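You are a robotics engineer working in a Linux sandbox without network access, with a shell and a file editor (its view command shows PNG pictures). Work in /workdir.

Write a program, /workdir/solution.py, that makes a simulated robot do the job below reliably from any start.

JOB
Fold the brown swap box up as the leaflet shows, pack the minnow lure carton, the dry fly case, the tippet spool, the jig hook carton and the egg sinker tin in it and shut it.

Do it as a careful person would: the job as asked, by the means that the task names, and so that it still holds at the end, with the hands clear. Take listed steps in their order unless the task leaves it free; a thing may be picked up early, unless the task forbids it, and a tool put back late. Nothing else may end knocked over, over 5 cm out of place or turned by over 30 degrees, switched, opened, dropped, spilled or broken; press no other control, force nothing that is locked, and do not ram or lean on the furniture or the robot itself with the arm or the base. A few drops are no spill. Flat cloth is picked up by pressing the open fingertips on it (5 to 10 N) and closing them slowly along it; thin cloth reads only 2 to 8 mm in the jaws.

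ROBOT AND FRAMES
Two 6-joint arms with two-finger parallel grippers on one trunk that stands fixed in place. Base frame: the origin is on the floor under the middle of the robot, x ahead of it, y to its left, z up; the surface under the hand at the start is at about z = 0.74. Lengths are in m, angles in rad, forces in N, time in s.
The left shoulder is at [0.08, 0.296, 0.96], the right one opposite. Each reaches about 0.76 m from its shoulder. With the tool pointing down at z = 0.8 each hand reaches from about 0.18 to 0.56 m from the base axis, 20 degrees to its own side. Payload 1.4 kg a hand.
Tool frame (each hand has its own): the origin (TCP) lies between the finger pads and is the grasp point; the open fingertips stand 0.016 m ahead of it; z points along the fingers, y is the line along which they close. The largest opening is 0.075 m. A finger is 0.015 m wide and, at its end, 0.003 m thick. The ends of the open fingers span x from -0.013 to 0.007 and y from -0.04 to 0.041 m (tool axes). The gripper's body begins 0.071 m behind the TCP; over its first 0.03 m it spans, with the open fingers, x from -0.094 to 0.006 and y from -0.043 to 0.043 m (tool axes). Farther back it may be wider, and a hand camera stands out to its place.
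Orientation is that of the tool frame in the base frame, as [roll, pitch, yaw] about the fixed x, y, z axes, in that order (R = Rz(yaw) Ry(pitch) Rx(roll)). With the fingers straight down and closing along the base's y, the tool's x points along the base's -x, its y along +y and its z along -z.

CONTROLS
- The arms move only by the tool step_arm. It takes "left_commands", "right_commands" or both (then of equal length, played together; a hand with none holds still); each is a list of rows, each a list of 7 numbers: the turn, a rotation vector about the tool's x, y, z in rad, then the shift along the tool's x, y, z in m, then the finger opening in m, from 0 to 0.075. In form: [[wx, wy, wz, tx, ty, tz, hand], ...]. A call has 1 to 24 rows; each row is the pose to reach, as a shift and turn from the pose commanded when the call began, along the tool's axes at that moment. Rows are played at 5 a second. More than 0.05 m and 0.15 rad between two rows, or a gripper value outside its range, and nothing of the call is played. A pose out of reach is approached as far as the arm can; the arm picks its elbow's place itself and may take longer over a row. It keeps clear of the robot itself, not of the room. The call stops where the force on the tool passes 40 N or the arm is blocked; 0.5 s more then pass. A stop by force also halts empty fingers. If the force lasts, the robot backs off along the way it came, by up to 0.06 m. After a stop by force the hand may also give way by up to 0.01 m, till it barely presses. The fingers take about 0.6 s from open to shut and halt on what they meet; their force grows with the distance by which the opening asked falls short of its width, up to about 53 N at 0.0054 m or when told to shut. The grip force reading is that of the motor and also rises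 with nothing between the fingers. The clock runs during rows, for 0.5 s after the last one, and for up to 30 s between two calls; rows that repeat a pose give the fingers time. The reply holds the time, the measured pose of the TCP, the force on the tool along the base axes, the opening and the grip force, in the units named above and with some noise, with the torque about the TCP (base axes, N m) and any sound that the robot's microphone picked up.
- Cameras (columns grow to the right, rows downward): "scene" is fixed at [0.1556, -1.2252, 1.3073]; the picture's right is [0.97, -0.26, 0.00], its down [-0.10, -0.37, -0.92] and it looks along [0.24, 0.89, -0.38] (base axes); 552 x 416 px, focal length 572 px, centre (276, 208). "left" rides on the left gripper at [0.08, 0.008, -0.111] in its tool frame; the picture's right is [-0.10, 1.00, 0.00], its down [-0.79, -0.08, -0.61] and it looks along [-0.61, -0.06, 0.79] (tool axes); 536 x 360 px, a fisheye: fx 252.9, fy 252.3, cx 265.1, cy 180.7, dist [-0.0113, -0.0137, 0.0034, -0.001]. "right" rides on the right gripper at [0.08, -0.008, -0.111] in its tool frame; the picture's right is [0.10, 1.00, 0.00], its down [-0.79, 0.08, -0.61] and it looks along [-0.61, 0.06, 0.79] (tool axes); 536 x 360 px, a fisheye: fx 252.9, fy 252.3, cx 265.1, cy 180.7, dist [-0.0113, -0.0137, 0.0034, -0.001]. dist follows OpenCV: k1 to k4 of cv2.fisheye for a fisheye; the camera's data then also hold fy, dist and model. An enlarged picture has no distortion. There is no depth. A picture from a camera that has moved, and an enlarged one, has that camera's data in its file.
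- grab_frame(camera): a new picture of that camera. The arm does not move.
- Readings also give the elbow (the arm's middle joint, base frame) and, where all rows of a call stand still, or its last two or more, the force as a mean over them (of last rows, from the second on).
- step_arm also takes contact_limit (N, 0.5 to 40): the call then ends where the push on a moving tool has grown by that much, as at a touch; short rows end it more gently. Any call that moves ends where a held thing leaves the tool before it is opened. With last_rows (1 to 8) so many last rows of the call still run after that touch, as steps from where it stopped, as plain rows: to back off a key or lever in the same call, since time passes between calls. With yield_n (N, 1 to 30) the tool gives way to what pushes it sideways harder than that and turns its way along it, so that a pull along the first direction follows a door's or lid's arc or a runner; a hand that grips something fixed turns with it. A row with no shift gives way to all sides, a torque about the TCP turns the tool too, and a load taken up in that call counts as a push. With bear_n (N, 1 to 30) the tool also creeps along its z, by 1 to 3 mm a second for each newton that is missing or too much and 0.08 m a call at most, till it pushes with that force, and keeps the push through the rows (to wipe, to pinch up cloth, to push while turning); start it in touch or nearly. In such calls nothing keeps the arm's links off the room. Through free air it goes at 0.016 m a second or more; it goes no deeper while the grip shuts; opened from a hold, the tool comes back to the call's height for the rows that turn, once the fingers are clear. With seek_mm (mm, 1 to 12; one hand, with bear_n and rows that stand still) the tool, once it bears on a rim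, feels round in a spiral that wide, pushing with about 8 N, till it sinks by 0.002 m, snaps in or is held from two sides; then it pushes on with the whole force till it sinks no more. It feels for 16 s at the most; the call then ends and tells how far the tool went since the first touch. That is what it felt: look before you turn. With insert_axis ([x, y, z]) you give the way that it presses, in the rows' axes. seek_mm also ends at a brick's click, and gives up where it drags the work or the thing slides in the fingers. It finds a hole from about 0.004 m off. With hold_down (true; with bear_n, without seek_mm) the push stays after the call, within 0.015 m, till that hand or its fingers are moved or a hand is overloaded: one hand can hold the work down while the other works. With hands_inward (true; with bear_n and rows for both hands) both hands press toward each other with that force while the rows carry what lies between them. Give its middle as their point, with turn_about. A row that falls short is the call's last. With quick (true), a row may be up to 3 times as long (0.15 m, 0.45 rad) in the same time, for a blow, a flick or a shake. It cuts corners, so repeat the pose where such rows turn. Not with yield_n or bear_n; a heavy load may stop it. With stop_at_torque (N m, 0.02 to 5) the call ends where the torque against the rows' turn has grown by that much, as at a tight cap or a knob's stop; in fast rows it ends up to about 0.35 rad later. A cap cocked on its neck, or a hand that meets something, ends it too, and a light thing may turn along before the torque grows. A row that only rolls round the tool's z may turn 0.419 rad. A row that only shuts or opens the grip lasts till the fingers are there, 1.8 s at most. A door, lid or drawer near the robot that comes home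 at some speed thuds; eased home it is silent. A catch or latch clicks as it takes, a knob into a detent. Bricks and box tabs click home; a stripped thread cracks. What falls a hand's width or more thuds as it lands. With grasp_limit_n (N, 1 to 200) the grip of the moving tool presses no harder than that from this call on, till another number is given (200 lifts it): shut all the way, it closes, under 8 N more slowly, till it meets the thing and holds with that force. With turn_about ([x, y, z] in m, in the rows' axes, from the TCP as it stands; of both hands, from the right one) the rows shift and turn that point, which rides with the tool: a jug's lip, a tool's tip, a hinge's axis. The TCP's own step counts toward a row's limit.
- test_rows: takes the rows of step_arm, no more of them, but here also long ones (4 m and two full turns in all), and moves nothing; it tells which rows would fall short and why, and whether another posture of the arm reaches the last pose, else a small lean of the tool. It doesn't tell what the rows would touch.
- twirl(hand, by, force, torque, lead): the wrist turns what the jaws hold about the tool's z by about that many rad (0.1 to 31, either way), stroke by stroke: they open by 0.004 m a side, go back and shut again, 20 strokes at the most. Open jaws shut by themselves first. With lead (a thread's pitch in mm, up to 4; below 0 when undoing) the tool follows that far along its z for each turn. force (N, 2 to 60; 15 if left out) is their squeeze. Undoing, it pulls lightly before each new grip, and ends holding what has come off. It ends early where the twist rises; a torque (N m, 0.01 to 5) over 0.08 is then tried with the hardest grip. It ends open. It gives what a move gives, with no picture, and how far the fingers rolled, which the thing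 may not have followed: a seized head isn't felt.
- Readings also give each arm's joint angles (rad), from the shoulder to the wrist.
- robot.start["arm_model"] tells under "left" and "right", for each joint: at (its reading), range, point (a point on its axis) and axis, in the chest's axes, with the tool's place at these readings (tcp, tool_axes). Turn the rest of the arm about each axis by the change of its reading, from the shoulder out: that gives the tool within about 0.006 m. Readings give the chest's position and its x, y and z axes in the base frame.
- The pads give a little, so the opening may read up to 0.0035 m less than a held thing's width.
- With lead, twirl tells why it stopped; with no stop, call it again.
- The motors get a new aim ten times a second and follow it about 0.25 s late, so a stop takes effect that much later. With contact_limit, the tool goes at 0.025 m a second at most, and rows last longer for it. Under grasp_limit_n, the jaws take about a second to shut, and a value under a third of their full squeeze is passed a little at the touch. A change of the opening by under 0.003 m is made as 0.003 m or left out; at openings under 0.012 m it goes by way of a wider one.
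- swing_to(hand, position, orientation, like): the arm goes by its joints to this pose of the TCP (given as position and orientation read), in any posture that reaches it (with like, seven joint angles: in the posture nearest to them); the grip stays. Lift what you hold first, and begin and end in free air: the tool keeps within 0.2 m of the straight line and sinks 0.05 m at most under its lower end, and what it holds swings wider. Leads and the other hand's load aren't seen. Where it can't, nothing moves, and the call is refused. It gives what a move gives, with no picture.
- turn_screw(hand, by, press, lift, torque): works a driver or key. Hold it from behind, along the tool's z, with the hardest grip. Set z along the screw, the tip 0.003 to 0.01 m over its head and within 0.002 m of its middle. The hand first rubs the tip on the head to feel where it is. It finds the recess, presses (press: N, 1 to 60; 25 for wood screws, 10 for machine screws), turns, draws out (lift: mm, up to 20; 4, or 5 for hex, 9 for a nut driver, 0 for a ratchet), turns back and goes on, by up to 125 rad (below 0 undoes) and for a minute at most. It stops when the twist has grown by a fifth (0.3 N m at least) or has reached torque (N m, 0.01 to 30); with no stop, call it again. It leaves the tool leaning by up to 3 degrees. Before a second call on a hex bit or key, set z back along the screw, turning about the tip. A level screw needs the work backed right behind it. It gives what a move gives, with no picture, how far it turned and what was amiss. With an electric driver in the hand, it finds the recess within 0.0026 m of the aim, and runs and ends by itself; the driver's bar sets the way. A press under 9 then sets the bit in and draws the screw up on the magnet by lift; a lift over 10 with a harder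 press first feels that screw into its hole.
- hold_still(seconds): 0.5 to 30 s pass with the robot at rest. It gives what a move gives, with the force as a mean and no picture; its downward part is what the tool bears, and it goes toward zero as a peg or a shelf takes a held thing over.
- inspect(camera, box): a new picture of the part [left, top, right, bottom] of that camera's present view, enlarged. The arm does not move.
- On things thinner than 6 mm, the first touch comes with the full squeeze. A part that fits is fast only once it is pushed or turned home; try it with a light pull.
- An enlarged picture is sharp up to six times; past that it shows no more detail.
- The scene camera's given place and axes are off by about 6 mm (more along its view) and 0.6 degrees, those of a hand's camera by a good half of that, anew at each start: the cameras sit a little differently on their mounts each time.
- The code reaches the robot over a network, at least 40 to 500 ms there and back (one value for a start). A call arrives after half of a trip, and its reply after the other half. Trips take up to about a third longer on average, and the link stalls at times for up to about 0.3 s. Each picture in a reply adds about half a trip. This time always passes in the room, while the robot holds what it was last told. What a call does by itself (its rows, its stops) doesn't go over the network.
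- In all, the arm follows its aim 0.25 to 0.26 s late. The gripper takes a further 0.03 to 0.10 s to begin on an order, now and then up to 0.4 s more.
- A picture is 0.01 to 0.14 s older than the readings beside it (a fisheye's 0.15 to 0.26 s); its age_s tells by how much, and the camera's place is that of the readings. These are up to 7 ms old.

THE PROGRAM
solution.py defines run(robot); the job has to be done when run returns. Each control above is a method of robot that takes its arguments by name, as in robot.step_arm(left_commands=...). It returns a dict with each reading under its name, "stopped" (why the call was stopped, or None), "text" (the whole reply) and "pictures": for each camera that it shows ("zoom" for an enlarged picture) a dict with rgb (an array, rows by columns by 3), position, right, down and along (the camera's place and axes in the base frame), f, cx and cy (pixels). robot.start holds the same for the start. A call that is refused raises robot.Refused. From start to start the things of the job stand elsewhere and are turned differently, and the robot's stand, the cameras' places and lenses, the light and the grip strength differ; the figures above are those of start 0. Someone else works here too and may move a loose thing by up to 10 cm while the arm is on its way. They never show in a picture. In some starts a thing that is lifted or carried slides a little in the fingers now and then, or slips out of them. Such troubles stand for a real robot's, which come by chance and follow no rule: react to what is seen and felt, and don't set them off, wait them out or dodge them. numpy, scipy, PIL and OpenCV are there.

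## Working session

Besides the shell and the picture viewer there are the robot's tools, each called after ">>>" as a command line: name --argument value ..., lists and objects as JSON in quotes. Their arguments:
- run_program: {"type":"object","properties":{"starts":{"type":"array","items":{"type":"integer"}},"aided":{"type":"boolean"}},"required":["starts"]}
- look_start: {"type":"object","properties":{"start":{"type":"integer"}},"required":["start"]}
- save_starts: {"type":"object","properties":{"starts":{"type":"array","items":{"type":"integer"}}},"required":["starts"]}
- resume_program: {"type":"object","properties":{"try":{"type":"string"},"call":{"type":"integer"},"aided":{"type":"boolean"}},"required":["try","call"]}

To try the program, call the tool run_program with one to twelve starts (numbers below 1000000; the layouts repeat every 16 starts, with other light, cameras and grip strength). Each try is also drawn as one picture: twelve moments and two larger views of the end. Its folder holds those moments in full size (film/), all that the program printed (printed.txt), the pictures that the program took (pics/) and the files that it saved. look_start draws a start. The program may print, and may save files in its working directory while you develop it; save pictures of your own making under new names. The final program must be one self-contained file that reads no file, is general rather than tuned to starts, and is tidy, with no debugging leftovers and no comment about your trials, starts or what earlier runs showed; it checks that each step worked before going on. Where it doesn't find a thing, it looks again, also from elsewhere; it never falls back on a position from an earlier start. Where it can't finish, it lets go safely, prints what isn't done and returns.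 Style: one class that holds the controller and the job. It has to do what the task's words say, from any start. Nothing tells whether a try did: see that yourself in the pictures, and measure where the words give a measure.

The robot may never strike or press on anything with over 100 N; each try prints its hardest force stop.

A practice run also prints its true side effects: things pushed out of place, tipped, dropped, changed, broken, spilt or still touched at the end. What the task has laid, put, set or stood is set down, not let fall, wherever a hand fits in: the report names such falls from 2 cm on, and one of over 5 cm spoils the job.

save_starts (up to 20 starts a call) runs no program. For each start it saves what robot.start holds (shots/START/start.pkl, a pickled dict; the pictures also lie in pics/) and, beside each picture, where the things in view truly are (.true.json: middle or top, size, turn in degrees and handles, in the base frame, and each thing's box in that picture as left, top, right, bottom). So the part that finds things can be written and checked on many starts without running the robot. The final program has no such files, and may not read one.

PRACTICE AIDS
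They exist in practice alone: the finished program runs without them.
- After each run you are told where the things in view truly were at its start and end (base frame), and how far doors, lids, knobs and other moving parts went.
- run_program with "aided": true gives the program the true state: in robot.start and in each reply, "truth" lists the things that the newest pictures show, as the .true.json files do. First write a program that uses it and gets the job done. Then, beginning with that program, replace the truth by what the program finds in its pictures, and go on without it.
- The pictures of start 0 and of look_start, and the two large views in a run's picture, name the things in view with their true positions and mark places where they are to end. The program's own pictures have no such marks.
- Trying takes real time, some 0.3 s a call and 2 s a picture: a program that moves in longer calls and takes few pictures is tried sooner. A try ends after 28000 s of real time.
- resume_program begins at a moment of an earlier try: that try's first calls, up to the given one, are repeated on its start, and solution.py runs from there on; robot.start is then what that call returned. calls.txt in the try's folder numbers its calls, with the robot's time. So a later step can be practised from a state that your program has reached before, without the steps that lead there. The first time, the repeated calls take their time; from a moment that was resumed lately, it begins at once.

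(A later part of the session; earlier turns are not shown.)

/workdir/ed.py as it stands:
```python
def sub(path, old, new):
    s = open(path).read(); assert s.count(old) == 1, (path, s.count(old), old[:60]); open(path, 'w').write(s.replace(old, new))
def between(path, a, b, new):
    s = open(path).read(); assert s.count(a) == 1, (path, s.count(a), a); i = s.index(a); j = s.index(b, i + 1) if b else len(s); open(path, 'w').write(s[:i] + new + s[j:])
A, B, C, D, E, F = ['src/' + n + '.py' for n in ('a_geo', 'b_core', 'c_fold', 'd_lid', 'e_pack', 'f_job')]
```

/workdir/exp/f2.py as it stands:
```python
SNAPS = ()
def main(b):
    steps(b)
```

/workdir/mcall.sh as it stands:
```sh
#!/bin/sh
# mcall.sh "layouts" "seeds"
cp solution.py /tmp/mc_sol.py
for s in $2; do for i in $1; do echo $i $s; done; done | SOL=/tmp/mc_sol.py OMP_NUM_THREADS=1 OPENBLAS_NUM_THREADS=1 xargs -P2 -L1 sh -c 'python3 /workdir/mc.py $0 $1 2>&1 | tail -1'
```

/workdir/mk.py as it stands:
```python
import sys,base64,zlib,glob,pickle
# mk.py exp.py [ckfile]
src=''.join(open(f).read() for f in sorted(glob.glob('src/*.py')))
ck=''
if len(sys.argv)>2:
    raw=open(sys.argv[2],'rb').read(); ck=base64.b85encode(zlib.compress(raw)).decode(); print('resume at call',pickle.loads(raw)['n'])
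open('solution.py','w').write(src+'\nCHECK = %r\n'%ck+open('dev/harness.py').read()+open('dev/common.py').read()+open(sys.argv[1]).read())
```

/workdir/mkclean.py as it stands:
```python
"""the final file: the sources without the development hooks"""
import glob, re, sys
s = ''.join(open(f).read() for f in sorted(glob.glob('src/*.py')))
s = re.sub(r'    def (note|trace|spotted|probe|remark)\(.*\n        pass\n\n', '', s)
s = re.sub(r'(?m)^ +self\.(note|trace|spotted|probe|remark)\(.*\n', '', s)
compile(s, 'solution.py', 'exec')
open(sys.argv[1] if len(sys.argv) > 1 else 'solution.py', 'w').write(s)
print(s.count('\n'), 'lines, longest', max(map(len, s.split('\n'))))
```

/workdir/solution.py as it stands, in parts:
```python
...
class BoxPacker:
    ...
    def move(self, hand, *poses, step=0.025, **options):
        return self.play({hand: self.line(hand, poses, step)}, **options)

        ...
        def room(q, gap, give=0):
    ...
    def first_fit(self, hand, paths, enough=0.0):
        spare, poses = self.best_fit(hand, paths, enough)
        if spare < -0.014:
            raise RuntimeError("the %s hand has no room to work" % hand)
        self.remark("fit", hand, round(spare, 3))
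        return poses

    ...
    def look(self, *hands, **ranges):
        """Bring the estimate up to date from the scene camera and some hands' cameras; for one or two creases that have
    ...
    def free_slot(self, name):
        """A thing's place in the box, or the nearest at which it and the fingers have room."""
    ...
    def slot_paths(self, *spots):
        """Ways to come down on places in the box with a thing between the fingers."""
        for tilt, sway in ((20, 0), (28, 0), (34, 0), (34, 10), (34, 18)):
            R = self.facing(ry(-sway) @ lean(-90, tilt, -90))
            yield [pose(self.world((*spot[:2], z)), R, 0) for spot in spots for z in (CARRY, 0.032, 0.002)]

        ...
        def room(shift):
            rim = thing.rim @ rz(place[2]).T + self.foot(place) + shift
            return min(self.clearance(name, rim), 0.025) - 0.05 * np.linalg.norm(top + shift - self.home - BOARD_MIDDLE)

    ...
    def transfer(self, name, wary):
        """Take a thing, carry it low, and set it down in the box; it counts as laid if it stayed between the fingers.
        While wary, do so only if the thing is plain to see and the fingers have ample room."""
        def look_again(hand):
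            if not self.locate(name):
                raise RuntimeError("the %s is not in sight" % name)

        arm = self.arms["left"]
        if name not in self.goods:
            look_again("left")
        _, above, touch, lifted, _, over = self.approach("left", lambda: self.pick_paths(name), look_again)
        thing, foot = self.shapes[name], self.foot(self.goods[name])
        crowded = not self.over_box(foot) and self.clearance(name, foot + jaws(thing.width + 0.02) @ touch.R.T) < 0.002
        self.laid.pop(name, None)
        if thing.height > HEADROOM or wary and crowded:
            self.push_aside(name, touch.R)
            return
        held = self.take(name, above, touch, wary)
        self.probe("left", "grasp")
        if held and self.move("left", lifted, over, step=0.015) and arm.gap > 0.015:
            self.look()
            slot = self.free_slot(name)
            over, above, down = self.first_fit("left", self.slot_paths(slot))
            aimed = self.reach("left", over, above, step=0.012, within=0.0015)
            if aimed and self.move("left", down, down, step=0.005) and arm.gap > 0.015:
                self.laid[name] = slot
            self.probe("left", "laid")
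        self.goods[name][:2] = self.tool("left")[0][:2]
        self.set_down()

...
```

```bash
cd /workdir && sed -n 1,430p src/b_core.py
```

```text
class BoxPacker:
    """Estimates the arms' errors and the state of the box from pictures, and does the job."""

    def __init__(self, robot):
        self.robot = robot
        self.arms = {}
        chest = vec(*robot.start["chest position"])
        for hand in HANDS:
            model = robot.start["arm_model"][hand]
            limits = np.array(model["range"])[JOINTS]
            self.arms[hand] = SimpleNamespace(
                at=np.array(model["at"])[JOINTS], low=limits[:, 0] + 0.04, high=limits[:, 1] - 0.04,
                points=np.array(model["point"])[JOINTS] + chest, axes=unit(np.array(model["axis"])[JOINTS]),
                tcp=np.array(model["tcp"]) + chest, tool=squared(np.array(model["tool_axes"]).T),
                drag=vec(0.004, 0.013, 0.009, 0.009, 0.010, 0.007), way=np.zeros(6),
                grip=OPEN, wrench=np.zeros(6), in_step=True)
        for arm in self.arms.values():
            arm.low[2] = ELBOW
            rest_pose(arm)
        self.take_readings(robot.start)
        for hand, arm in self.arms.items():
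            arm.sent = arm.read
            arm.q_sent = arm.q.copy()
            arm.q_aim = arm.q.copy()
        self.x = np.zeros(STATES)
        spread = np.zeros(STATES)
        spread[BOX] = 0.02, 0.02, 0.002, 1e-4, 1e-4, 0.05
        spread[FOLDS] = 1e-4
        spread[SCENE] = 0.012, 0.012, 0.012, 0.008, 0.008, 0.008
        for part in ARM.values():
            spread[part.joints] = np.radians([1, 1.8, 1.8, 1.8, 1.5, 1.5, .15, .2, .4, .4, .3, .3, .2] + [.1] * 5)
            spread[part.foot] = 0.002
            spread[part.mount] = 0.005, 0.005, 0.005, 0.0035, 0.0035, 0.0035
        self.P = np.diag(spread ** 2)
        self.x[2] = TABLE
        self.home = None
        self.scene = robot.start["pictures"]["scene"]
        self.nudged = False
        self.clicked = False
        self.last_ranges = {}
        self.goods = {}
        self.shapes = dict(GOODS)
        self.laid = {}
        self.calibrated = set()

    # ------------------------------------------------------------------ readings and frames

    def take_readings(self, reply):
        for hand, arm in self.arms.items():
            turn = Rotation.from_euler("xyz", reply[hand + "_orientation"])
            arm.read = vec(*reply[hand + "_position"]), turn.as_matrix()
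            arm.q = np.array(reply[hand + "_joint angles"])[JOINTS]
            arm.gap = reply[hand + "_finger_gap"]
            arm.force = vec(*reply[hand + "_ft_force"])

    def true_joints(self, hand, q, slack):
        return q + error_terms(self.arms[hand], q, slack) @ self.x[ARM[hand].joints]

    def slack(self, hand):
        arm = self.arms[hand]
        return np.tanh((arm.q_sent - arm.q) / 0.003)

    def tool(self, hand, q=None):
        """Where the middle between the fingertips truly is, and the tool's axes."""
        arm = self.arms[hand]
        p, R, _, _ = forward(arm, self.true_joints(hand, arm.q if q is None else q, self.slack(hand)))
        return p + self.x[ARM[hand].foot] + TIP * R[:, 2], R

    def finger(self, hand, finger):
        """Where the inner edge of one fingertip truly is."""
        p, R = self.tool(hand)
        return p + finger * self.arms[hand].gap / 2 * R[:, 1]

    def balls(self, hand):
        arm = self.arms[hand]
        return arm_balls(arm, self.true_joints(hand, arm.q, np.zeros(6)), arm.gap)

    def box_frame(self):
        return self.x[0:3].copy(), rot(self.x[3:6])

    def world(self, point, R=None):
        """A point, or a pose, of the box frame in the base frame."""
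        origin, turn = self.box_frame()
        p = origin + np.asarray(point, float) @ turn.T
        return p if R is None else (p, turn @ R)

    def local(self, point):
        origin, turn = self.box_frame()
        return (np.asarray(point, float) - origin) @ turn

    def angle(self, name):
        return math.degrees(self.x[FOLDS][NAMES.index(name)])

    def expect(self, name, degrees, spread):
        """Replace what is known about a crease."""
        i = FOLDS.start + NAMES.index(name)
        self.x[i] = math.radians(degrees)
        self.P[i, :] = self.P[:, i] = 0
        self.P[i, i] = math.radians(spread) ** 2

    def relax(self, degrees, *names):
        """Allow for creases having given."""
        k = [FOLDS.start + NAMES.index(name) for name in names]
        self.P[k, k] += math.radians(degrees) ** 2

    def loosen(self, shift, degrees):
        """Allow for the box having slid."""
        self.P[[0, 1, 5], [0, 1, 5]] += vec(shift, shift, math.radians(degrees)) ** 2

    # ------------------------------------------------------------------ motion

    def solve(self, hand, tip, R):
        """The joint readings at which the fingertips truly are at a pose, and the room left to their limits."""
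        arm = self.arms[hand]
        q, room = inverse(arm, tip - TIP * R[:, 2] - self.x[ARM[hand].foot], R)
        q = 2 * q - self.true_joints(hand, q, np.zeros(6))
        return np.clip(q, arm.low, arm.high), min(room + 0.04, (q - arm.low).min(), (arm.high - q).min())

    def aimed(self, hand):
        """Where the middle between the fingertips was last sent, and the tool's axes."""
        arm = self.arms[hand]
        p, R, _, _ = forward(arm, self.true_joints(hand, arm.q_aim, np.zeros(6)))
        return p + self.x[ARM[hand].foot] + TIP * R[:, 2], R

    def line(self, hand, poses, step=None):
        """Rows (joint angles, opening, wrench and its give) along straight lines through poses, or one for each."""
        arm = self.arms[hand]
        grip, wrench = arm.grip, arm.wrench
        p0, R0 = self.aimed(hand)
        rows = []
        for target in poses:
            R, gap = R0 if target.R is None else target.R, grip if target.gap is None else target.gap
            lever = R @ (target.at + vec(0, target.finger * gap / 2, 0))
            p = p0 if target.p is None else target.p - lever
            push = np.r_[target.force, np.cross(lever, target.force)]
            turn = unrot(R0.T @ R)
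            n = 1 if step is None else max(1, math.ceil(max(
                np.linalg.norm(p - p0) / step, np.linalg.norm(turn) / min(0.09, 12 * step),
                np.linalg.norm((push - wrench)[:3]) / 4) - 0.01))
            for t in np.arange(1, n + 1) / n:
                tip, load = p0 + (p - p0) * t, wrench + (push - wrench) * t
                q, reach = self.solve(hand, tip, R0 @ rot(turn * t))
                if reach < (-0.02 if step is None else -0.3):
                    raise RuntimeError("the %s hand does not reach %s" % (hand, np.round(p, 3)))
                tcp, _, points, joints = forward(arm, q)
                give = np.c_[np.cross(joints, tip - points), joints] @ load / STIFFNESS
                give *= LEAD / max(LEAD, np.linalg.norm(forward(arm, q + give)[0] - tcp))
                rows.append(SimpleNamespace(q=q, grip=grip + (gap - grip) * t, wrench=load, give=give,
                                            reach=min(reach, (q + give - arm.low).min(), (arm.high - q - give).min())))
            p0, R0, grip, wrench = p, R, gap, push
        return rows

    def play(self, plans, **options):
        """Run rows, leading each joint by its friction and by the torque asked of it. Tells whether they all ran."""
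        leads = {}
        for hand, rows in plans.items():
            arm, leads[hand] = self.arms[hand], []
            last = arm.q_aim if arm.wrench.any() else arm.q
            for row in rows:
                moving = np.abs(row.q - last) > 0.0015
                arm.way = np.where(moving, np.sign(row.q - last), arm.way)
                last = np.where(moving, row.q, last)
                lead = row.q + arm.way * (arm.drag - self.x[ARM[hand].joints][12:]) + row.give
                leads[hand].append((np.clip(lead, arm.low - 0.015, arm.high + 0.015), row.grip))
            arm.q_aim, arm.wrench = rows[-1].q, rows[-1].wrench
        return self.send(leads, **options)

    def send(self, plans, **options):
        """Send rows of commanded joint angles as they are."""
        poses = {hand: [(*self.arms[hand].sent, self.arms[hand].q_sent, self.arms[hand].grip)] for hand in plans}
        for i in range(max(map(len, plans.values()))):
            steps, parts = {}, 1
            for hand, rows in plans.items():
                (p0, R0, q0, _), (q, grip) = poses[hand][-1], rows[min(i, len(rows) - 1)]
                p, R = forward(self.arms[hand], q)[:2]
                length = max(np.linalg.norm(p - p0) / 0.045, np.linalg.norm(unrot(R0.T @ R)) / 0.13)
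                parts = max(parts, math.ceil(length))
                steps[hand] = q0, q, grip
            for hand, (q0, q1, grip) in steps.items():
                poses[hand] += [(*forward(self.arms[hand], q)[:2], q, grip) for q in np.linspace(q0, q1, parts + 1)[1:]]
        poses = {hand: rows[1:] for hand, rows in poses.items()}
        count = max(map(len, poses.values()))
        for first in range(0, count, 24):
            commands = {}
            for hand, rows in poses.items():
                p0, R0 = self.arms[hand].sent
                commands[hand + "_commands"] = [
                    [*map(float, unrot(R0.T @ R)), *map(float, (p - p0) @ R0), float(np.clip(grip, 0, OPEN))]
                    for p, R, _, grip in rows[first:first + 24]]
            reply = self.robot.step_arm(**commands, **options)
            for hand, rows in poses.items():
                arm = self.arms[hand]
                p, R, arm.q_sent, arm.grip = rows[first:first + 24][-1]
                arm.sent = (p, R)
            if not self.heed(reply) or "out of reach" in reply["text"]:
                self.recover(plans, HANDS if reply["stopped"] else plans)
                return False
        return True

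    def heed(self, reply):
        """Take in a reply. Tells whether its call ran without a stop."""
        self.take_readings(reply)
        self.clicked |= "heard: click" in reply["text"]
        self.note(reply)
        return not reply["stopped"]

    def dwell(self, seconds):
        if not self.heed(self.robot.hold_still(seconds=seconds)):
            self.recover((), HANDS)

    def recover(self, moving, halted):
        """Go on from where halted arms stand; one that was only holding takes up its load again."""
        holding = [hand for hand in halted if hand not in moving and self.arms[hand].wrench.any()]
        loads = {hand: self.arms[hand].wrench[:3] for hand in holding}
        for hand in halted:
            self.synchronise(hand)
        for hand, force in loads.items():
            self.move(hand, pose(force=0.93 * force))

    def synchronise(self, hand):
        """Make the robot's command known again by sending a hand to where it is, if the robot allows it there."""
        arm = self.arms[hand]
        p, R = arm.read
        try:
            arm.in_step = self.heed(self.robot.swing_to(
                hand=hand, position=p.tolist(), orientation=Rotation.from_matrix(R).as_euler("xyz").tolist(),
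                like=np.insert(arm.q, 2, 0).tolist()))
        except self.robot.Refused:
            arm.in_step = False
        self.remark("sync", hand, arm.in_step)
        arm.sent, arm.q_sent, arm.q_aim, arm.wrench = arm.read, arm.q.copy(), arm.q.copy(), np.zeros(6)

    def note(self, reply):
        pass

    def move(self, hand, *poses, step=0.025, **options):
        return self.play({hand: self.line(hand, poses, step)}, **options)

    def together(self, paths, **options):
        """Take both hands through poses in step, a row for each."""
        return self.play({hand: self.line(hand, poses) for hand, poses in paths.items()}, **options)

    def miss(self, hand):
        """How far the fingertips are from where they were sent."""
        return self.tool(hand)[0] - self.aimed(hand)[0]

    def settle(self, hand, within=0.001):
        """In free air, trim the command joint by joint till the hand is where it was sent."""
        arm = self.arms[hand]
        for attempt in range(5):
            lead = arm.q_sent - arm.q
            if attempt == 0:
                trailing = lead * arm.way > 0.3 * arm.drag
                arm.drag = np.where(trailing, 0.8 * arm.drag + 0.2 * np.minimum(np.abs(lead), 2 * arm.drag), arm.drag)
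            if np.linalg.norm(self.miss(hand)) < within:
                break
            short = arm.q_aim - self.x[ARM[hand].joints][12:] * self.slack(hand) - arm.q
            onward = short * lead > 0
            trim = np.where(onward, arm.q_sent + short, arm.q + short + np.sign(short) * 0.85 * arm.drag)
            off = np.abs(short) > 0.0012
            arm.way = np.where(off, np.sign(short), arm.way)
            trim = np.clip(trim, arm.q - 0.01 - 2 * arm.drag, arm.q + 0.01 + 2 * arm.drag)
            self.send({hand: [(np.where(off, trim, arm.q_sent), arm.grip)]})

    def reach(self, hand, *poses, step=0.025, within=0.001):
        ran = self.move(hand, *poses, step=step)
        self.settle(hand, within)
        return ran

    def follow(self, hand, poses, limit=18, guided=np.zeros(3), lost=np.inf):
        """Push through poses one by one, adding the force that the fingertips' lag shows to be missing,
        except in a direction in which the work guides them. Tells whether they kept within a distance."""
        arm, extra = self.arms[hand], np.zeros(3)
        for target in poses:
            force = target.force + extra
            force *= min(1, limit / (np.linalg.norm(force) + 1e-9))
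            self.move(hand, pose(target.p, target.R, target.gap, force, target.finger, target.at), step=0.005)
            _, _, points, joints = forward(arm, arm.q)
            J = np.cross(joints, self.tool(hand)[0] - points).T
            free = np.eye(3) - np.outer(guided, guided)
            give = free @ (J / STIFFNESS) @ J.T @ free + 5e-4 * np.eye(3)
            extra = free @ (force - target.force) - 0.7 * np.linalg.solve(give, free @ self.miss(hand))
            self.trace(hand, force)
            if np.linalg.norm(self.miss(hand)) > lost:
                return False
        return True

    def trace(self, hand, force):
        pass

    def spotted(self, *what):
        pass

    def probe(self, hand, tag):
        pass

    def remark(self, *words):
        pass

    def surroundings(self, hand, working=False):
        """A function that tells the room between an arm at some joint angles and all that it may not touch;
        at work, it may touch the box, and the table with its fingers."""
        arm, other = self.arms[hand], OTHER[hand]
        others, sizes = map(np.concatenate, zip(self.balls(other), shoulder_balls(self.arms[other])))
        card = None if working else cKDTree(self.card_points())
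        error = self.true_joints(hand, arm.q, np.zeros(6)) - arm.q

        def room(q, gap, give=0):
            balls, radii = arm_balls(arm, q + error, gap)
            asked = arm_balls(arm, q + give, gap)[0] if np.any(give) else balls
            height = balls[:, 2] - np.interp(balls[:, 1] - self.home[1], (0.18, 0.22), (TABLE, TABLE + 0.03))
            distances = [np.linalg.norm(b - np.clip(b, *PLATFORM), axis=1) for b in (balls, asked)]
            distances.append((self.home + (0.197, 0, 0) - balls) @ EASEL)
            distances.append((np.linalg.norm(balls[:, None] - others, axis=2) - sizes).min(1))
            own_shoulder = np.minimum(balls, 1.0) * UP + arm.points[0] * (1, 1, 0)
            distances.append(np.linalg.norm(balls - own_shoulder, axis=1) - 0.045)
            distances.append(np.linalg.norm(balls[:, :2], axis=1) - 0.03)
            if working:
                height[:FINGER_BALLS] = np.inf
            else:
                distances.append(card.query(balls)[0] - CARD)
            return (np.min(distances + [height], 0) - radii).min()

        return room

    def best_fit(self, hand, paths, enough=0.0):
        """The first list of poses with enough reach and room to spare, or else the best; and what it has to spare."""
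        room, best = self.surroundings(hand, working=True), (-np.inf, None)
        for poses in paths:
            try:
                rows = self.line(hand, poses)
            except RuntimeError:
                continue
            spare = min(min(row.reach / 4 - 0.012, room(row.q, row.grip, row.give) - 0.009) for row in rows)
            if spare > best[0]:
                best = spare, poses
            if spare > enough:
                break
        return best

    def first_fit(self, hand, paths, enough=0.0):
        spare, poses = self.best_fit(hand, paths, enough)
        if spare < -0.014:
            raise RuntimeError("the %s hand has no room to work" % hand)
        self.remark("fit", hand, round(spare, 3))
        return poses

    @staticmethod
    def route(nodes, room, margin):
        """The shortest free way from the first to the second of some joint angles, by way of the others."""
        def leg_rows(i, j):
            count = 2 + int(np.abs(nodes[i] - nodes[j]).max() / 0.1)
            return [*np.linspace(nodes[i], nodes[j], count)[1:], nodes[j]]

        def free(i, j):
            span = np.abs(nodes[i] - nodes[j]).max()
            return all(room(nodes[i] + (nodes[j] - nodes[i]) * t) >
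                       min(margin, needs[i] + 0.04 * t * span, needs[j] + 0.04 * (1 - t) * span)
                       for t in np.linspace(0, 1, 3 + int(span / 0.04))[1:-1])

        needs, checked = [min(margin, room(q) - 0.003) for q in nodes], set()
        cost = np.linalg.norm((np.array(nodes)[:, None] - nodes) * (1, 1, 1, 0.5, 0.5, 0.3), axis=2) + 0.05
        while True:
            lengths, onward = dijkstra(cost, indices=1, return_predecessors=True)
            if np.isinf(lengths[0]):
                return []
            legs = [(0, onward[0])]
            while legs[-1][1] != 1:
                legs.append((legs[-1][1], onward[legs[-1][1]]))
            blocked = [leg for leg in legs if leg not in checked and not free(*leg)]
            if not blocked:
                return [q for leg in legs for q in leg_rows(*leg)]
            checked.update(legs)
            for i, j in blocked:
                cost[i, j] = cost[j, i] = np.inf

    def swing(self, hand, target, margin=0.02):
        """Go to a pose through free air, joint by joint, by way of other poses where something is in the way."""
        arm, room, goal = self.arms[hand], self.surroundings(hand), self.line(hand, [target])[0]
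        ends, gap, random = [arm.q_aim, goal.q], max(goal.grip, arm.grip), np.random.default_rng(0)
        retreats = (0.05, 0), (0.12, 0), (0.2, 0), (0, 0.06), (0, 0.15), (0.1, 0.1), (0.12, 0.2), (0.2, 0.12)
        vias = [inverse(arm, p - back * R[:, 2] + rise * UP, R)[0]
                for p, R in (forward(arm, q)[:2] for q in ends) for back, rise in retreats]
        vias.append(self.solve(hand, PARK[hand], DOWN)[0])
        for _ in range(4):
            vias = [q for q in np.clip(vias, arm.low, arm.high) if room(q, gap) > margin]
            way = self.route([arm.q_aim, goal.q] + vias, lambda q: room(q, gap), margin)
            rows = [SimpleNamespace(q=q, grip=goal.grip if 2 * i >= len(way) else gap, wrench=np.zeros(6), give=0)
                    for i, q in enumerate(way)]
            if rows and self.play({hand: rows}):
                if arm.in_step and np.abs(arm.q_sent - arm.q)[[0, 4, 5]].max() < 0.03:
                    return
                self.synchronise(hand)
                self.move(hand, target)
                return
            if not arm.in_step:
                self.move(hand, pose(self.tool(hand)[0] + (0.02, 0, 0.02)))
            vias += [q + random.normal(0, spread, 6) for q in ends for spread in np.linspace(0.05, 0.35, 30)]
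        raise RuntimeError("the %s hand finds no free way to %s" % (hand, np.round(target.p, 3)))

    def come_back(self, hand, target):
        """Swing to a pose, if looking has left the hand some way from it."""
        arm = self.arms[hand]
        here, there = (forward(arm, q)[0] for q in (arm.q_aim, self.line(hand, [target])[0].q))
        if np.linalg.norm(there - here) > 0.025:
            self.remark("come back", hand)
            self.swing(hand, target)

    def approach(self, hand, paths, look=None, enough=0.0):
        """Go to the start of the first fitting path and look from there, till things are where they were thought to be.
        Gives the path as it is then."""
        def begins_here(path):
            shift, turn = np.linalg.norm(path[0].p - start.p), np.linalg.norm(unrot(path[0].R.T @ start.R))
            return max(shift / 0.12, turn) < 0.1 + 0.05 * attempt

        poses = self.first_fit(hand, paths(), enough)
        for attempt in range(5):
            start = poses[0]
            self.swing(hand, start)
            (look or self.look)(hand)
            options = list(paths())
            poses = self.first_fit(hand, options, enough)
            spare, close = self.best_fit(hand, filter(begins_here, options), enough)
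            if spare > min(enough, self.best_fit(hand, [poses])[0]) - 0.005:
                self.come_back(hand, close[0])
                return close
        raise RuntimeError("things do not keep still")
```

```bash
cd /workdir && sed -n 430,848p src/b_core.py
```

```text
    # ------------------------------------------------------------------ pictures

    def shoot(self, hand):
        arm = self.arms[hand]
        self.send({hand: [(arm.q_sent, arm.grip)]})
        return self.view(hand, self.robot.grab_frame(camera=hand)["pictures"][hand])

    def zoom(self, point, half):
        """An enlarged scene picture of the room around a point."""
        pic = self.scene
        Q = (point - pic["position"]) @ np.c_[pic["right"], pic["down"], pic["along"]]
        middle, size = project(pic, Q), vec(1, 0.75) * half * pic["f"] / Q[2]
        box = np.clip([middle - size, middle + size], 0, pic["rgb"].shape[1::-1]).astype(int).ravel().tolist()
        return self.view("scene", self.robot.inspect(camera="scene", box=box)["pictures"]["zoom"])

    def view(self, camera, pic):
        """A picture with all that is needed to place its camera."""
        view = SimpleNamespace(camera=camera, pic=pic, rgb=pic["rgb"].astype(np.float32), wobble=np.zeros(6))
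        view.hidden = np.zeros(pic["rgb"].shape[:2], np.uint8)
        balls = [self.balls(hand) for hand in HANDS if hand != camera] + [*map(shoulder_balls, self.arms.values())]
        view.balls, view.radii = (np.concatenate(part) for part in zip(*balls))
        if camera in HANDS:
            arm = self.arms[camera]
            view.q, view.gap, view.terms = arm.q, arm.gap, error_terms(arm, arm.q, self.slack(camera))
            p, R = self.mount(camera)
            for part in finger_parts(arm.gap):
                dense = part[:, None, None] + (part[None, :, None] - part[:, None, None]) * vec(0, .33, .66)[:, None]
                dense = dense.reshape(-1, 3)
                cv2.fillConvexPoly(view.hidden, cv2.convexHull(project(pic, (dense - p) @ R).astype(np.int32)), 1)
            margin = 9 if self.P[ARM[camera].mount, ARM[camera].mount][4, 4] < 0.001 ** 2 else 25
            view.hidden = cv2.dilate(view.hidden, np.ones((margin, margin), np.uint8))
            rows, columns = np.indices(view.hidden.shape)
            view.hidden[np.hypot(columns - pic["cx"], rows - pic["cy"]) > 250] = 1
        view.hidden[:3], view.hidden[-3:], view.hidden[:, :3], view.hidden[:, -3:] = 1, 1, 1, 1
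        return view

    def mount(self, hand):
        p, R = camera_mount(hand)
        error = self.x[ARM[hand].mount]
        return p + error[3:], rot(error[:3]) @ R

    def camera(self, view):
        """Place and axes of a picture's camera, and how its turn and shift depend on the state and the wobble."""
        J = np.zeros((6, STATES + 6))
        if view.camera == "scene":
            pic = view.pic
            J[:, SCENE] = np.eye(6)
            axes = squared(np.c_[pic["right"], pic["down"], pic["along"]])
            return vec(*pic["position"]) + self.x[SCENE][3:], rot(self.x[SCENE][:3]) @ axes, J
        part = ARM[view.camera]
        p, R, points, axes = forward(self.arms[view.camera], view.q + view.terms @ self.x[part.joints])
        offset, turn = self.mount(view.camera)
        eye = p + R @ offset
        J[:, part.joints] = np.r_[axes.T, np.cross(axes, eye - points).T] @ view.terms
        J[3:, part.foot] = np.eye(3)
        J[:, part.mount] = np.kron(np.eye(2), R)
        J[:, STATES:] = np.eye(6)
        return eye + self.x[part.foot] + view.wobble[3:], rot(view.wobble[:3]) @ R @ turn, J

    @staticmethod
    def unhidden(view, uv):
        height, width = view.hidden.shape
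        cell = np.clip(uv, 0, (width - 1, height - 1)).astype(int)
        return view.hidden[cell[..., 1], cell[..., 0]] == 0

    @staticmethod
    def normals(pic, Q, tangent, outward):
        """Pixels of edge points, the edges' outward normals there, and the pixels gained along them per metre."""
        uv = project(pic, Q)
        slopes = np.stack([(project(pic, Q + 1e-5 * e) - uv) / 1e-5 for e in np.eye(3)], -1)
        along = unit(np.einsum("nij,nj->ni", slopes, tangent))
        n = np.c_[along[:, 1], -along[:, 0]]
        gain = np.einsum("ni,nij->nj", n, slopes)
        side = np.where((gain * outward).sum(1) < 0, -1.0, 1.0)[:, None]
        return uv, n * side, gain * side

    @staticmethod
    def steepest(image, uv, n, reach, blur):
        """Where an image falls most steeply along normals, and how steeply."""
        d = np.arange(-math.ceil(reach) - 3, math.ceil(reach) + 3.01, 0.5)
        profiles = sample(image, uv[:, None] + n[:, None] * d[:, None])
        fall = -2 * ndimage.gaussian_filter1d(profiles, 2 * blur, axis=1, order=1)
        k = np.where(np.abs(d) <= reach + 0.25, fall, -1e9).argmax(1)
        a, b, c = (fall[np.arange(len(k)), k + i] for i in (-1, 0, 1))
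        peak = (b >= a) & (b >= c)
        return d[k] + 0.25 * np.clip((a - c) / np.minimum(a - 2 * b + c, -1e-9), -1, 1), np.where(peak, b, 0)

    def fit(self, view, measure, schedule, place=None):
        """Update the state from one picture; measure(view, reach) gives Jacobian, residuals and their spread.
        The search may begin with the box at another place."""
        prior = np.r_[self.x, np.zeros(6)]
        if place is not None:
            self.x[[0, 1, 5]] = place
        information = np.zeros((STATES + 6,) * 2)
        information[:STATES, :STATES] = np.linalg.inv(self.P)
        information[STATES:, STATES:] = np.diag(1 / vec(.002, .002, .002, .0005, .0005, .0005) ** 2)
        for reach in schedule:
            J, r, spread = measure(view, reach)
            state, step = np.r_[self.x, view.wobble], np.zeros(STATES + 6)
            for _ in range(6):
                w = 1 / (spread ** 2 + (r - J @ step) ** 2 * (spread / max(0.5, reach / 4)) ** 2)
                H = information + J.T @ (J * w[:, None])
                step = np.linalg.solve(H, J.T @ (w * r) + information @ (prior - state))
            self.x, view.wobble = (state + step)[:STATES], (state + step)[STATES:]
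        self.P = np.linalg.inv(H)[:STATES, :STATES]
        return r - J @ step

    def finger_edges(self, view, reach):
        """Measure the fingers' outline in a hand's picture, which tells how its camera is mounted."""
        p, R = self.mount(view.camera)
        points, tangents, outward = finger_outline(view.gap)
        uv, n, gain = self.normals(view.pic, (points - p) @ R, tangents @ R, outward @ R)
        offset, strength = self.steepest(-view.rgb[..., 0], uv, n, reach, max(0.75, reach / 8))
        J = np.zeros((len(uv), STATES + 6))
        gain = gain @ R.T
        J[:, ARM[view.camera].mount] = np.c_[np.cross(gain, points - p), -gain]
        good = strength > 12 / max(1, reach / 6)
        return J[good], offset[good], np.full(good.sum(), 1.0)

    def placed_panels(self):
        """Turn and shift of every panel from the flat blank to the base frame."""
        origin, turn = self.box_frame()
        frames = panel_frames(self.x[FOLDS]).values()
        return np.array([turn @ R for R, _ in frames]), np.array([origin + turn @ t for _, t in frames])

    def card_points(self):
        turns, shifts = self.placed_panels()
        return np.einsum("nij,nj->ni", turns[FACES.panel], FACES.point) + shifts[FACES.panel]

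    @staticmethod
    def in_sight(view, eye, points):
        """Which points the arms and their platform don't hide."""
        way = points - eye
        crossings = (PLATFORM[:, None] - eye) / np.where(way == 0, 1e-9, way)
        enters, leaves = crossings.min(0).max(1), crossings.max(0).min(1)
        far = np.linalg.norm(way, axis=1)
        along = (way / far[:, None]) @ (view.balls - eye).T
        aside = ((view.balls - eye) ** 2).sum(1) - along ** 2
        covered = (aside < (view.radii + 0.004) ** 2) & (along > 0) & (along < far[:, None] + view.radii)
        return ~covered.any(1) & ((enters > leaves) | (leaves < 0) | (enters > 1))

    def edge_profiles(self, view, reach, panels=None):
        """For the edges of the faces that a camera sees: how much each place across them looks like that edge."""
        eye, axes, twist = self.camera(view)
        turns, shifts = self.placed_panels()
        bend = self.x[FOLDS][RIM.crease]
        pick = (RIM.crease == 0) | (np.abs(bend) > 0.7)
        if panels is not None:
            pick &= panels[RIM.panel]
        panel, cut, bend = RIM.panel[pick], RIM.crease[pick] == 0, bend[pick]
        middle = np.einsum("nij,nj->ni", turns[panel], RIM.point[pick]) + shifts[panel]
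        outward = np.einsum("nij,nj->ni", turns[panel], RIM.outward[pick])
        facing = (unit(eye - middle) * turns[panel, :, 2]).sum(1)
        normal = turns[panel, :, 2] * np.sign(facing)[:, None]
        mitre = -CARD / 2 * np.tan(bend / 2) * np.where(facing > 0, 1, -0.4)
        points = middle + CARD / 2 * normal + mitre[:, None] * outward
        uv, n, gain = self.normals(view.pic, (points - eye) @ axes, np.cross(outward, normal) @ axes, outward @ axes)
        keep = (np.abs(facing) > np.where(cut, 0.04, 0.12)) & self.unhidden(view, uv) & self.in_sight(view, eye, points)
        met = cast(turns, shifts, eye, (points - 0.002 * outward)[keep]).min(0)
        keep[keep] = met > 1 - 0.0015 / np.linalg.norm(points[keep] - eye, axis=1)
        panel, cut, points, outward, normal = panel[keep], cut[keep], points[keep], outward[keep], normal[keep]
        uv, n, gain = uv[keep], n[keep], gain[keep] @ axes.T
        width = np.where(cut, -CARD * (gain * normal).sum(1), 0)
        behind = cast(turns, shifts, eye, points + 0.006 * outward - CARD * normal * (width > 0)[:, None]).min(0)
        on_table = cut & np.isinf(behind) & (points[:, 2] < self.x[2] + 0.007) & (normal[:, 2] > 0.9)
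        margin = 4 + math.ceil(max(width.max(initial=0), 0))
        d = np.arange(-math.ceil(reach) - 4, math.ceil(reach) + margin + 0.01, 0.5)
        side = np.c_[n[:, 1], -n[:, 0]] * np.clip(0.002 * np.linalg.norm(gain, axis=1), 1, 4)[:, None]
        strips = [(uv + k * side)[:, None] + n[:, None] * d[:, None] for k in (-1, -.5, 0, .5, 1)]
        colour = sum(sample(view.rgb, strip) for strip in strips) / 5 if len(uv) else np.zeros((0, len(d), 3))
        slope = 2 * ndimage.gaussian_filter1d(colour, 2 * max(0.65, reach / 8), axis=1, order=1)
        fall, steep = -slope[..., 0], np.linalg.norm(slope, axis=2) / 1.6
        inside = np.roll(colour, 4, 1)
        brown = np.clip(((inside[..., 0] - inside[..., 1:].max(2)) / (inside.sum(2) + 30) + 0.02) / 0.03, 0.1, 1)
        later = np.minimum(np.arange(len(d)) + np.round(2 * np.maximum(width, 0)).astype(int)[:, None], len(d) - 1)
        second = np.take_along_axis(np.where(np.isinf(behind)[:, None], 0.4 * steep, -fall), later, 1)
        score = brown * np.where(on_table[:, None], fall, np.where(width[:, None] > 1.2, fall + second, steep))
        J = np.c_[np.cross(gain, points - eye), -gain] @ twist
        J[:, BOX] = np.c_[gain, np.cross(points - self.x[:3], gain)]
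        pivots = np.einsum("pij,pj->pi", turns, [p.pivot for p in PANELS.values()]) + shifts
        hinges = np.einsum("pij,pj->pi", turns, [p.axis for p in PANELS.values()])
        J[:, FOLDS] = ANCESTRY[panel] * np.einsum("npi,ni->np", np.cross(hinges, points[:, None] - pivots), gain)
        spread = np.where(on_table, 0.8, np.hypot(1.2, 0.0012 * np.linalg.norm(gain, axis=1)) * np.where(cut, 1, 1.5))
        use = ~(cut & (np.abs(behind - 1) < 0.04) & (normal[:, 2] > 0.9) & (points[:, 2] < self.x[2] + 0.007))
        score = np.where(np.abs(d) <= reach + 0.75, score, 0)
        return SimpleNamespace(d=d, score=score[use], J=J[use], spread=spread[use], uv=uv[use], n=n[use],
                               points=points[use], outline=np.isinf(behind)[use])

    def box_edges(self, view, reach, panels):
        """Measure how far the box's edges lie in a picture from where they are expected."""
        edges = view.edges = self.edge_profiles(view, reach, panels)
        k = np.where(np.abs(edges.d) <= reach + 0.25, edges.score, -1e9).argmax(1)
        a, b, c = (edges.score[np.arange(len(k)), k + i] for i in (-1, 0, 1))
        offset = edges.d[k] + 0.25 * np.clip((a - c) / np.minimum(a - 2 * b + c, -1e-9), -1, 1)
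        view.good = good = (b >= a) & (b >= c) & (b > 5 / max(1, reach / 6))
        return edges.J[good], offset[good], edges.spread[good]

    def top_view(self, view, xs, ys, z):
        """A picture laid onto a level plane, and which of it is seen."""
        eye, axes, _ = self.camera(view)
        grid = np.stack([*np.meshgrid(xs, ys, indexing="ij"), np.full((len(xs), len(ys)), z)], -1)
        uv = project(view.pic, (grid - eye) @ axes)
        return sample(view.rgb, uv), self.unhidden(view, uv)

    def find_blank(self, views):
        """Rough place of the flat blank: where its shape best covers card colour and leaves other colours around."""
        cell = 0.005
        xs, ys = np.arange(-0.1, 1.1, cell), np.arange(-1.0, 0.8, cell)
        evidence = np.zeros((len(xs), len(ys)), np.float32)
        for view in views:
            top, seen = self.top_view(view, xs, ys, TABLE + CARD)
            red, green, blue = np.moveaxis(top, 2, 0)
            light = top.sum(2) + 30
            warm = np.clip((red - blue) / light, -0.1, 0.1) + 2 * np.clip((red - green) / light, -0.1, 0)
            warm += 0.05 * np.log(red + 20)
            evidence += seen * np.clip((warm - np.median(warm[seen])) / 0.08, -1.5, 1)
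        best = (-np.inf,)
        for yaw in range(-30, 31, 3):
            shape = np.zeros((141, 141), np.uint8)
            for panel in PANELS.values():
                outline = panel.outline @ rz(yaw)[:2, :2].T
                cv2.fillPoly(shape, [np.round(outline[:, ::-1] / cell + 70).astype(np.int32)], 1)
            rim = cv2.dilate(shape, np.ones((9, 9), np.uint8)) - shape
            inside = shape - 0.7 * cv2.erode(shape, np.ones((11, 11), np.uint8))
            template = (inside / inside.sum() - rim / rim.sum()).astype(np.float32)
            score = cv2.matchTemplate(evidence, template, cv2.TM_CCORR)
            i, j = np.unravel_index(score.argmax(), score.shape)
            best = max(best, (score[i, j], xs[i + 70], ys[j + 70], yaw))
        self.x[[0, 1, 5]] = best[1], best[2], math.radians(best[3])
        return best[0]

    def likely_places(self, views, span, panels=None):
        """Places of the box, within a span of the estimate, at which its outline best parts card colour from others."""
        most = 250 * min(span, 0.12)
        shifts, turns = np.arange(-span, span + 0.001, 0.004), np.arange(-most, most + 1, 2)
        grid = np.stack(np.meshgrid(shifts, shifts, [0.0], indexing="ij"), -1).reshape(-1, 1, 3)
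        score, origin = np.zeros((len(turns), len(grid))), self.x[:3]
        for view in views:
            edges, (eye, axes, _) = self.edge_profiles(view, 1, panels), self.camera(view)
            points, n = edges.points[edges.outline][::2], edges.n[edges.outline][::2]
            if len(points) > 5:
                width = 0.003 * view.pic["f"] / np.linalg.norm(points - eye, axis=1)[:, None]
                smooth = cv2.GaussianBlur(view.rgb, (0, 0), 0.5 * width.mean())
                warmth = smooth @ np.float32([1.5, -1, -0.5]) / (smooth.sum(2) + 30)
                for k, turn in enumerate(turns):
                    uv = project(view.pic, ((points - origin) @ rz(turn).T + origin - eye + grid) @ axes)
                    contrast = sample(warmth, uv - width * n) - sample(warmth, uv + width * n)
                    score[k] += (np.clip(contrast / 0.12, -1, 1) * self.unhidden(view, uv)).sum(1)
        score = score - 100 * np.linalg.norm(grid[:, 0], axis=1) - 0.2 * np.abs(turns)[:, None]
        score = score.reshape(len(turns), len(shifts), -1)
        peaks = np.argwhere(score == ndimage.maximum_filter(score, 5))
        peaks = sorted(peaks, key=lambda peak: -score[tuple(peak)])[:3]
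        return [self.x[[0, 1, 5]] + (shifts[i], shifts[j], math.radians(turns[k])) for k, i, j in peaks]

    def likely_angles(self, views, ranges):
        """Angles of some creases, within their ranges, at which the box's edges agree best with the pictures."""
        k, step = [FOLDS.start + NAMES.index(name) for name in ranges], 0.04 * len(ranges)
        grid = np.stack(np.meshgrid(*[np.arange(math.radians(low), math.radians(high) + step / 2, step)
                                      for low, _, high in ranges.values()], indexing="ij"), -1)
        score = np.zeros(grid.shape[:-1])
        for cell in np.ndindex(score.shape):
            self.x[k] = grid[cell]
            for view in views:
                edges = self.edge_profiles(view, 5 * len(k))
                play = np.minimum(1.5 + np.abs(edges.J[:, k]).max(1) * step / 2, 5 * len(k))
                peaks = edges.score * (edges.score == ndimage.maximum_filter1d(edges.score, 9))
                strength = np.where(np.abs(edges.d) <= play[:, None], peaks, 0).max(1, initial=0)
                score[cell] += (np.clip(strength * len(k) / 10 - 0.2, 0, 1) - 0.35 - 0.02 * play).sum()
        peaks = map(tuple, np.argwhere(score == ndimage.maximum_filter(score, 3)))
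        peaks = sorted(peaks, key=lambda cell: -score[cell])
        return [np.degrees(grid[cell]) for cell in peaks[:2 * len(k) + 1]]

    def fit_box(self, view, least=0.5, place=None, panels=None, coarse=True):
        """Fit the box in a picture; keep the result only if enough of its edges agree. Tells how many did, of how many.
        In the picture's merit, edges that it shows in one place count as one."""
        x, P, view.merit = self.x.copy(), self.P.copy(), 0.0
        J = self.edge_profiles(view, 1, panels).J[:, :STATES]
        if len(J) < 30:
            return vec(0, 0)
        doubt = np.sqrt(np.einsum("ni,ij,nj->n", J, P, J)).mean() if place is None else 2
        residuals = self.fit(view, lambda view, reach: self.box_edges(view, reach, panels),
                             [r for r in (24, 14, 8) if coarse and r < 4 * doubt + 5] + [4, 2.5, 2.5], place)
        agree, rays = view.good.copy(), view.edges.points - self.camera(view)[0]
        agree[view.good] = np.abs(residuals) < view.edges.spread[view.good]
        near = 0.003 / np.linalg.norm(rays, axis=1)
        crowds = cKDTree(unit(rays)).query_ball_point(unit(rays), near, return_length=True)
        view.merit = ((agree - 0.5) / crowds).sum()
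        if agree.sum() < least * len(agree):
            self.x, self.P = x, P
        return vec(agree.sum(), len(agree))

    def match(self, views, span, ranges):
        """Find the box within a span of its estimate, and some creases within their ranges. Tells the share of its
        edges that agree, and by how many edges these angles beat quite different ones."""
        def attempt(place, angles, panels=None):
            self.x, self.P, count = x.copy(), P.copy(), vec(0, 0)
            self.x[[0, 1, 5]] = place
            for name, angle in zip(ranges, angles):
                self.expect(name, angle, 2)
            for view in views:
                view.wobble = np.zeros(6)
                self.loosen(0.002, 1)
                count += self.fit_box(view, 0.5 if panels is None else 0.3, panels=panels, coarse=coarse)
            angles = vec(*map(self.angle, ranges))
            score = sum(view.merit for view in views) - len(ranges) * min(4, np.abs(angles - usual).sum() / 4)
            return SimpleNamespace(x=self.x, P=self.P, angles=angles, share=count[0] / max(count[1], 60), score=score)

        x, P, usual, tries = self.x.copy(), self.P.copy(), [angle for _, angle, _ in ranges.values()], []
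        sure = ~ANCESTRY[:, [NAMES.index(name) for name in ranges]].any(1)
        likeliest, *others = self.likely_places(views, span, sure)
        for place, coarse in [(likeliest, True), (x[[0, 1, 5]], False)] + [(place, True) for place in others]:
            options = [usual]
            if ranges:
                place = attempt(place, usual, sure).x[[0, 1, 5]]
                options += self.likely_angles(views, ranges)
            tries += [attempt(place, angles) for angles in options]
            best = max(tries, key=lambda one: one.score)
            if best.share > 0.8:
                break
        self.x, self.P = (best.x, best.P) if best.share > AGREEING else (x, P)
        rivals = [one.score for one in tries if np.abs(one.angles - best.angles).sum() > 10]
        return best.share, best.score - max(rivals, default=-np.inf)

    def doubts(self):
        """The ranges of the creases that a mishap may have changed: the back wall's and the lid's once the tray is
        locked, till then those that were last looked for, unless they have been folded beyond them since."""
        ranges = dict(back=(0, 0, 91), lid=(0, 0, 95)) if self.clicked else self.last_ranges
        return {name: (low, self.angle(name), high) for name, (low, _, high) in ranges.items()
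                if low - 6 < self.angle(name) < high + 3}

    def look(self, *hands, **ranges):
        """Bring the estimate up to date from the scene camera and some hands' cameras; for one or two creases that have
        changed, give the least, the usual and the greatest angle. In doubt, search wider, then from elsewhere."""
        self.loosen(0.004, 2)
        self.last_ranges = ranges or self.last_ranges
        for name, (_, usual, _) in ranges.items():
            self.expect(name, usual, 2)
        for attempt in range(3):
            views = [self.zoom(self.world((0, -0.05, 0.04)), 0.26 + 0.05 * attempt), *map(self.shoot, hands)]
            share, lead = self.match(views, 0.016, ranges)
            if share <= AGREEING:
                self.loosen(0.02, 8)
                share, lead = self.match(views, 0.11, ranges)
            if share > AGREEING and (lead > 5 or attempt or not hands):
                return
            spot = self.crease(min(ranges)).point if share > AGREEING else self.world((0, 0.06 * attempt - 0.03, 0))
            ranges = ranges if share > AGREEING else self.doubts()
            for hand in hands:
                self.oversee(hand, spot, 0.12)
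        raise RuntimeError("the box is not to be made out")

    def oversee(self, hand, point, least, turn=0, tilt=0, sway=0):
        """Go to the nearest pose in free air, from some distance on, in which a hand's camera has a point between
        the open fingers. Tells whether there is one."""
        room, (x, y, _) = self.surroundings(hand), point - self.arms[hand].points[0]
        for distance in least + np.arange(0, 0.13, 0.02):
            steep = max(tilt, np.clip((math.hypot(x, y) + 0.5 * distance - 0.48) / 0.0045, 0, 50))
            R = rz(math.degrees(math.atan2(y, x))) @ ry(-steep) @ rx(sway) @ rz(turn) @ DOWN
            q, reach = self.solve(hand, point - distance * R[:, 2], R)
            if reach > 0.03 and room(q, OPEN) > 0.03:
                try:
                    self.swing(hand, pose(point - distance * R[:, 2], R, OPEN))
                    return True
                except RuntimeError:
                    pass
        return False

    def survey(self, hand):
        """After a mishap, find the box and its doubtful creases again from above."""
        self.relax(3, *(name for name in NAMES[1:] if self.angle(name) > 3))
        self.oversee(hand, self.world((0, -0.03, 0.03)), 0.15)
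        self.look(hand, **self.doubts())

    def calibrate(self, hand):
        """Learn an arm's errors from pictures of the blank in several postures."""
        def agrees(place=None):
            agree, count = self.fit_box(view, 0.7, place)
            return agree >= max(30, 0.7 * count)

        if hand in self.calibrated:
            return
        self.withdraw(OTHER[hand])
        mount, agreed, side = ARM[hand].mount, 0, np.sign(PARK[hand][1])
        for x, y, distance, turn, tilt, sway in (
                (-.02, 0, .13, 0, 0, 0), (-.02, -.02, .08, 60, 20, 25), (0, .03, .08, 95, 10, -25),
                (.06, .03, .13, 0, 40, 0), (0, .01, .06, -50, 20, -30), (-.03, .05, .1, -90, 0, 20),
                (-.03, .03, .04, 0, 10, 0), (.02, .07, .07, -60, 0, 0), (.02, .07, .07, 60, 0, 0),
                (.04, .05, .1, 20, 0, -20), (.04, .05, .1, -20, 0, 20)):
            if agreed < 7 and self.oversee(hand, self.world((x, side * y, 0)), distance, turn, tilt, sway):
                view = self.shoot(hand)
                rough = self.P[mount, mount][4, 4] > 0.001 ** 2
                self.fit(view, self.finger_edges, [14, 8, 4, 2, 2] if rough else [2, 2])
                if agrees():
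                    agreed += 1
                else:
                    self.look()
                    agreed += any(map(agrees, [None] + self.likely_places([view], 0.04)))
        if agreed < 3:
            raise RuntimeError("the %s hand's camera does not make out the blank" % hand)
        self.calibrated.add(hand)

    def find(self):
        """Find the flat blank, first in the pictures at hand, then from above."""
        views = [self.view(camera, self.robot.start["pictures"][camera]) for camera in ("scene", "right")]
        x, P = self.x.copy(), self.P.copy()
        for spot in ((0.42, -0.2), (0.42, -0.35), (0.42, -0.05)):
            for rough in (views, views[:1], views[1:]):
                self.x, self.P = x.copy(), P.copy()
                self.find_blank(rough)
                self.home = self.x[:3].copy()
                counts = sum(self.fit_box(view, 0.7) for view in views[::-1])
                if counts[0] > 0.8 * max(counts[1], 150):
                    self.home = self.x[:3].copy()
                    return
            self.move("right", pose(vec(*spot, 0.95), lean(0, 20), OPEN))
            scene = self.robot.grab_frame(camera="scene")["pictures"]["scene"]
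            views = [self.view("scene", scene), self.shoot("right")]
        raise RuntimeError("the blank is not in sight")
```

```bash
cd /workdir && cat > /tmp/e.py <<'EOF'
from ed import *
sub(E, '''            self.look()
            slot = self.free_slot(name)
            over, above, down = self.first_fit("left", self.slot_paths(slot))
''', '''            try:
                self.look()
                slot = self.free_slot(name)
                over, above, down = self.first_fit("left", self.slot_paths(slot))
            except RuntimeError:
                self.move("left", lifted, step=0.015)
                raise
''')
sub(E, '''        While wary, do so only if the thing is plain to see and the fingers have ample room."""''',
'''        While wary, do so only if the thing is plain to see and the fingers have ample room.
        If the box has gone out of sight or reach, carry the thing back."""''')
EOF
PYTHONPATH=. python3 /tmp/e.py && python3 mk.py exp/f2.py && sh mcall.sh "0 10" "1" ; python3 mkclean.py && cp solution.py bak/solution_069.py && cp -r src bak/src_069 && grep -n "open(\|note(\|trace(\|spotted(\|probe(\|remark(\|print(\|^class \|^import\|^from\|#" solution.py | head -80; python3 -m pyflakes solution.py 2>&1 | head
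```

```text
0 1 OK  473  | 
10 1 OK  505 l:pick_paths=-13 l:transfer=-13 | 
2327 lines, longest 120
2:import contextlib
3:import itertools
4:import math
5:from types import SimpleNamespace
7:import cv2
8:import numpy as np
9:from scipy import ndimage
10:from scipy.sparse.csgraph import dijkstra
11:from scipy.spatial import cKDTree
12:from scipy.spatial.transform import Rotation
401:# Layout of the estimated state: the box's shift and turn, its creases, the scene camera, and for each arm
402:# its joint errors, the shift of its foot and the turn and shift of its camera.
409:class BoxPacker:
454:    # ------------------------------------------------------------------ readings and frames
518:    # ------------------------------------------------------------------ motion
817:    # ------------------------------------------------------------------ pictures
1236:    # ------------------------------------------------------------------ holding and shifting
1381:    # ------------------------------------------------------------------ sides and ears
1581:    # ------------------------------------------------------------------ the front wall
1722:    # ------------------------------------------------------------------ back wall, wings and flap
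1871:    # ------------------------------------------------------------------ shutting
2010:    # ------------------------------------------------------------------ finding the goods
2130:    # ------------------------------------------------------------------ packing
2281:    # ------------------------------------------------------------------ the job
2320:                print("Stopped because %s. Not done: %s." % (trouble, "; ".join(words for _, words in steps[i:])))
2323:        print("The box is folded, packed and shut.")
python3.13: No module named pyflakes
```

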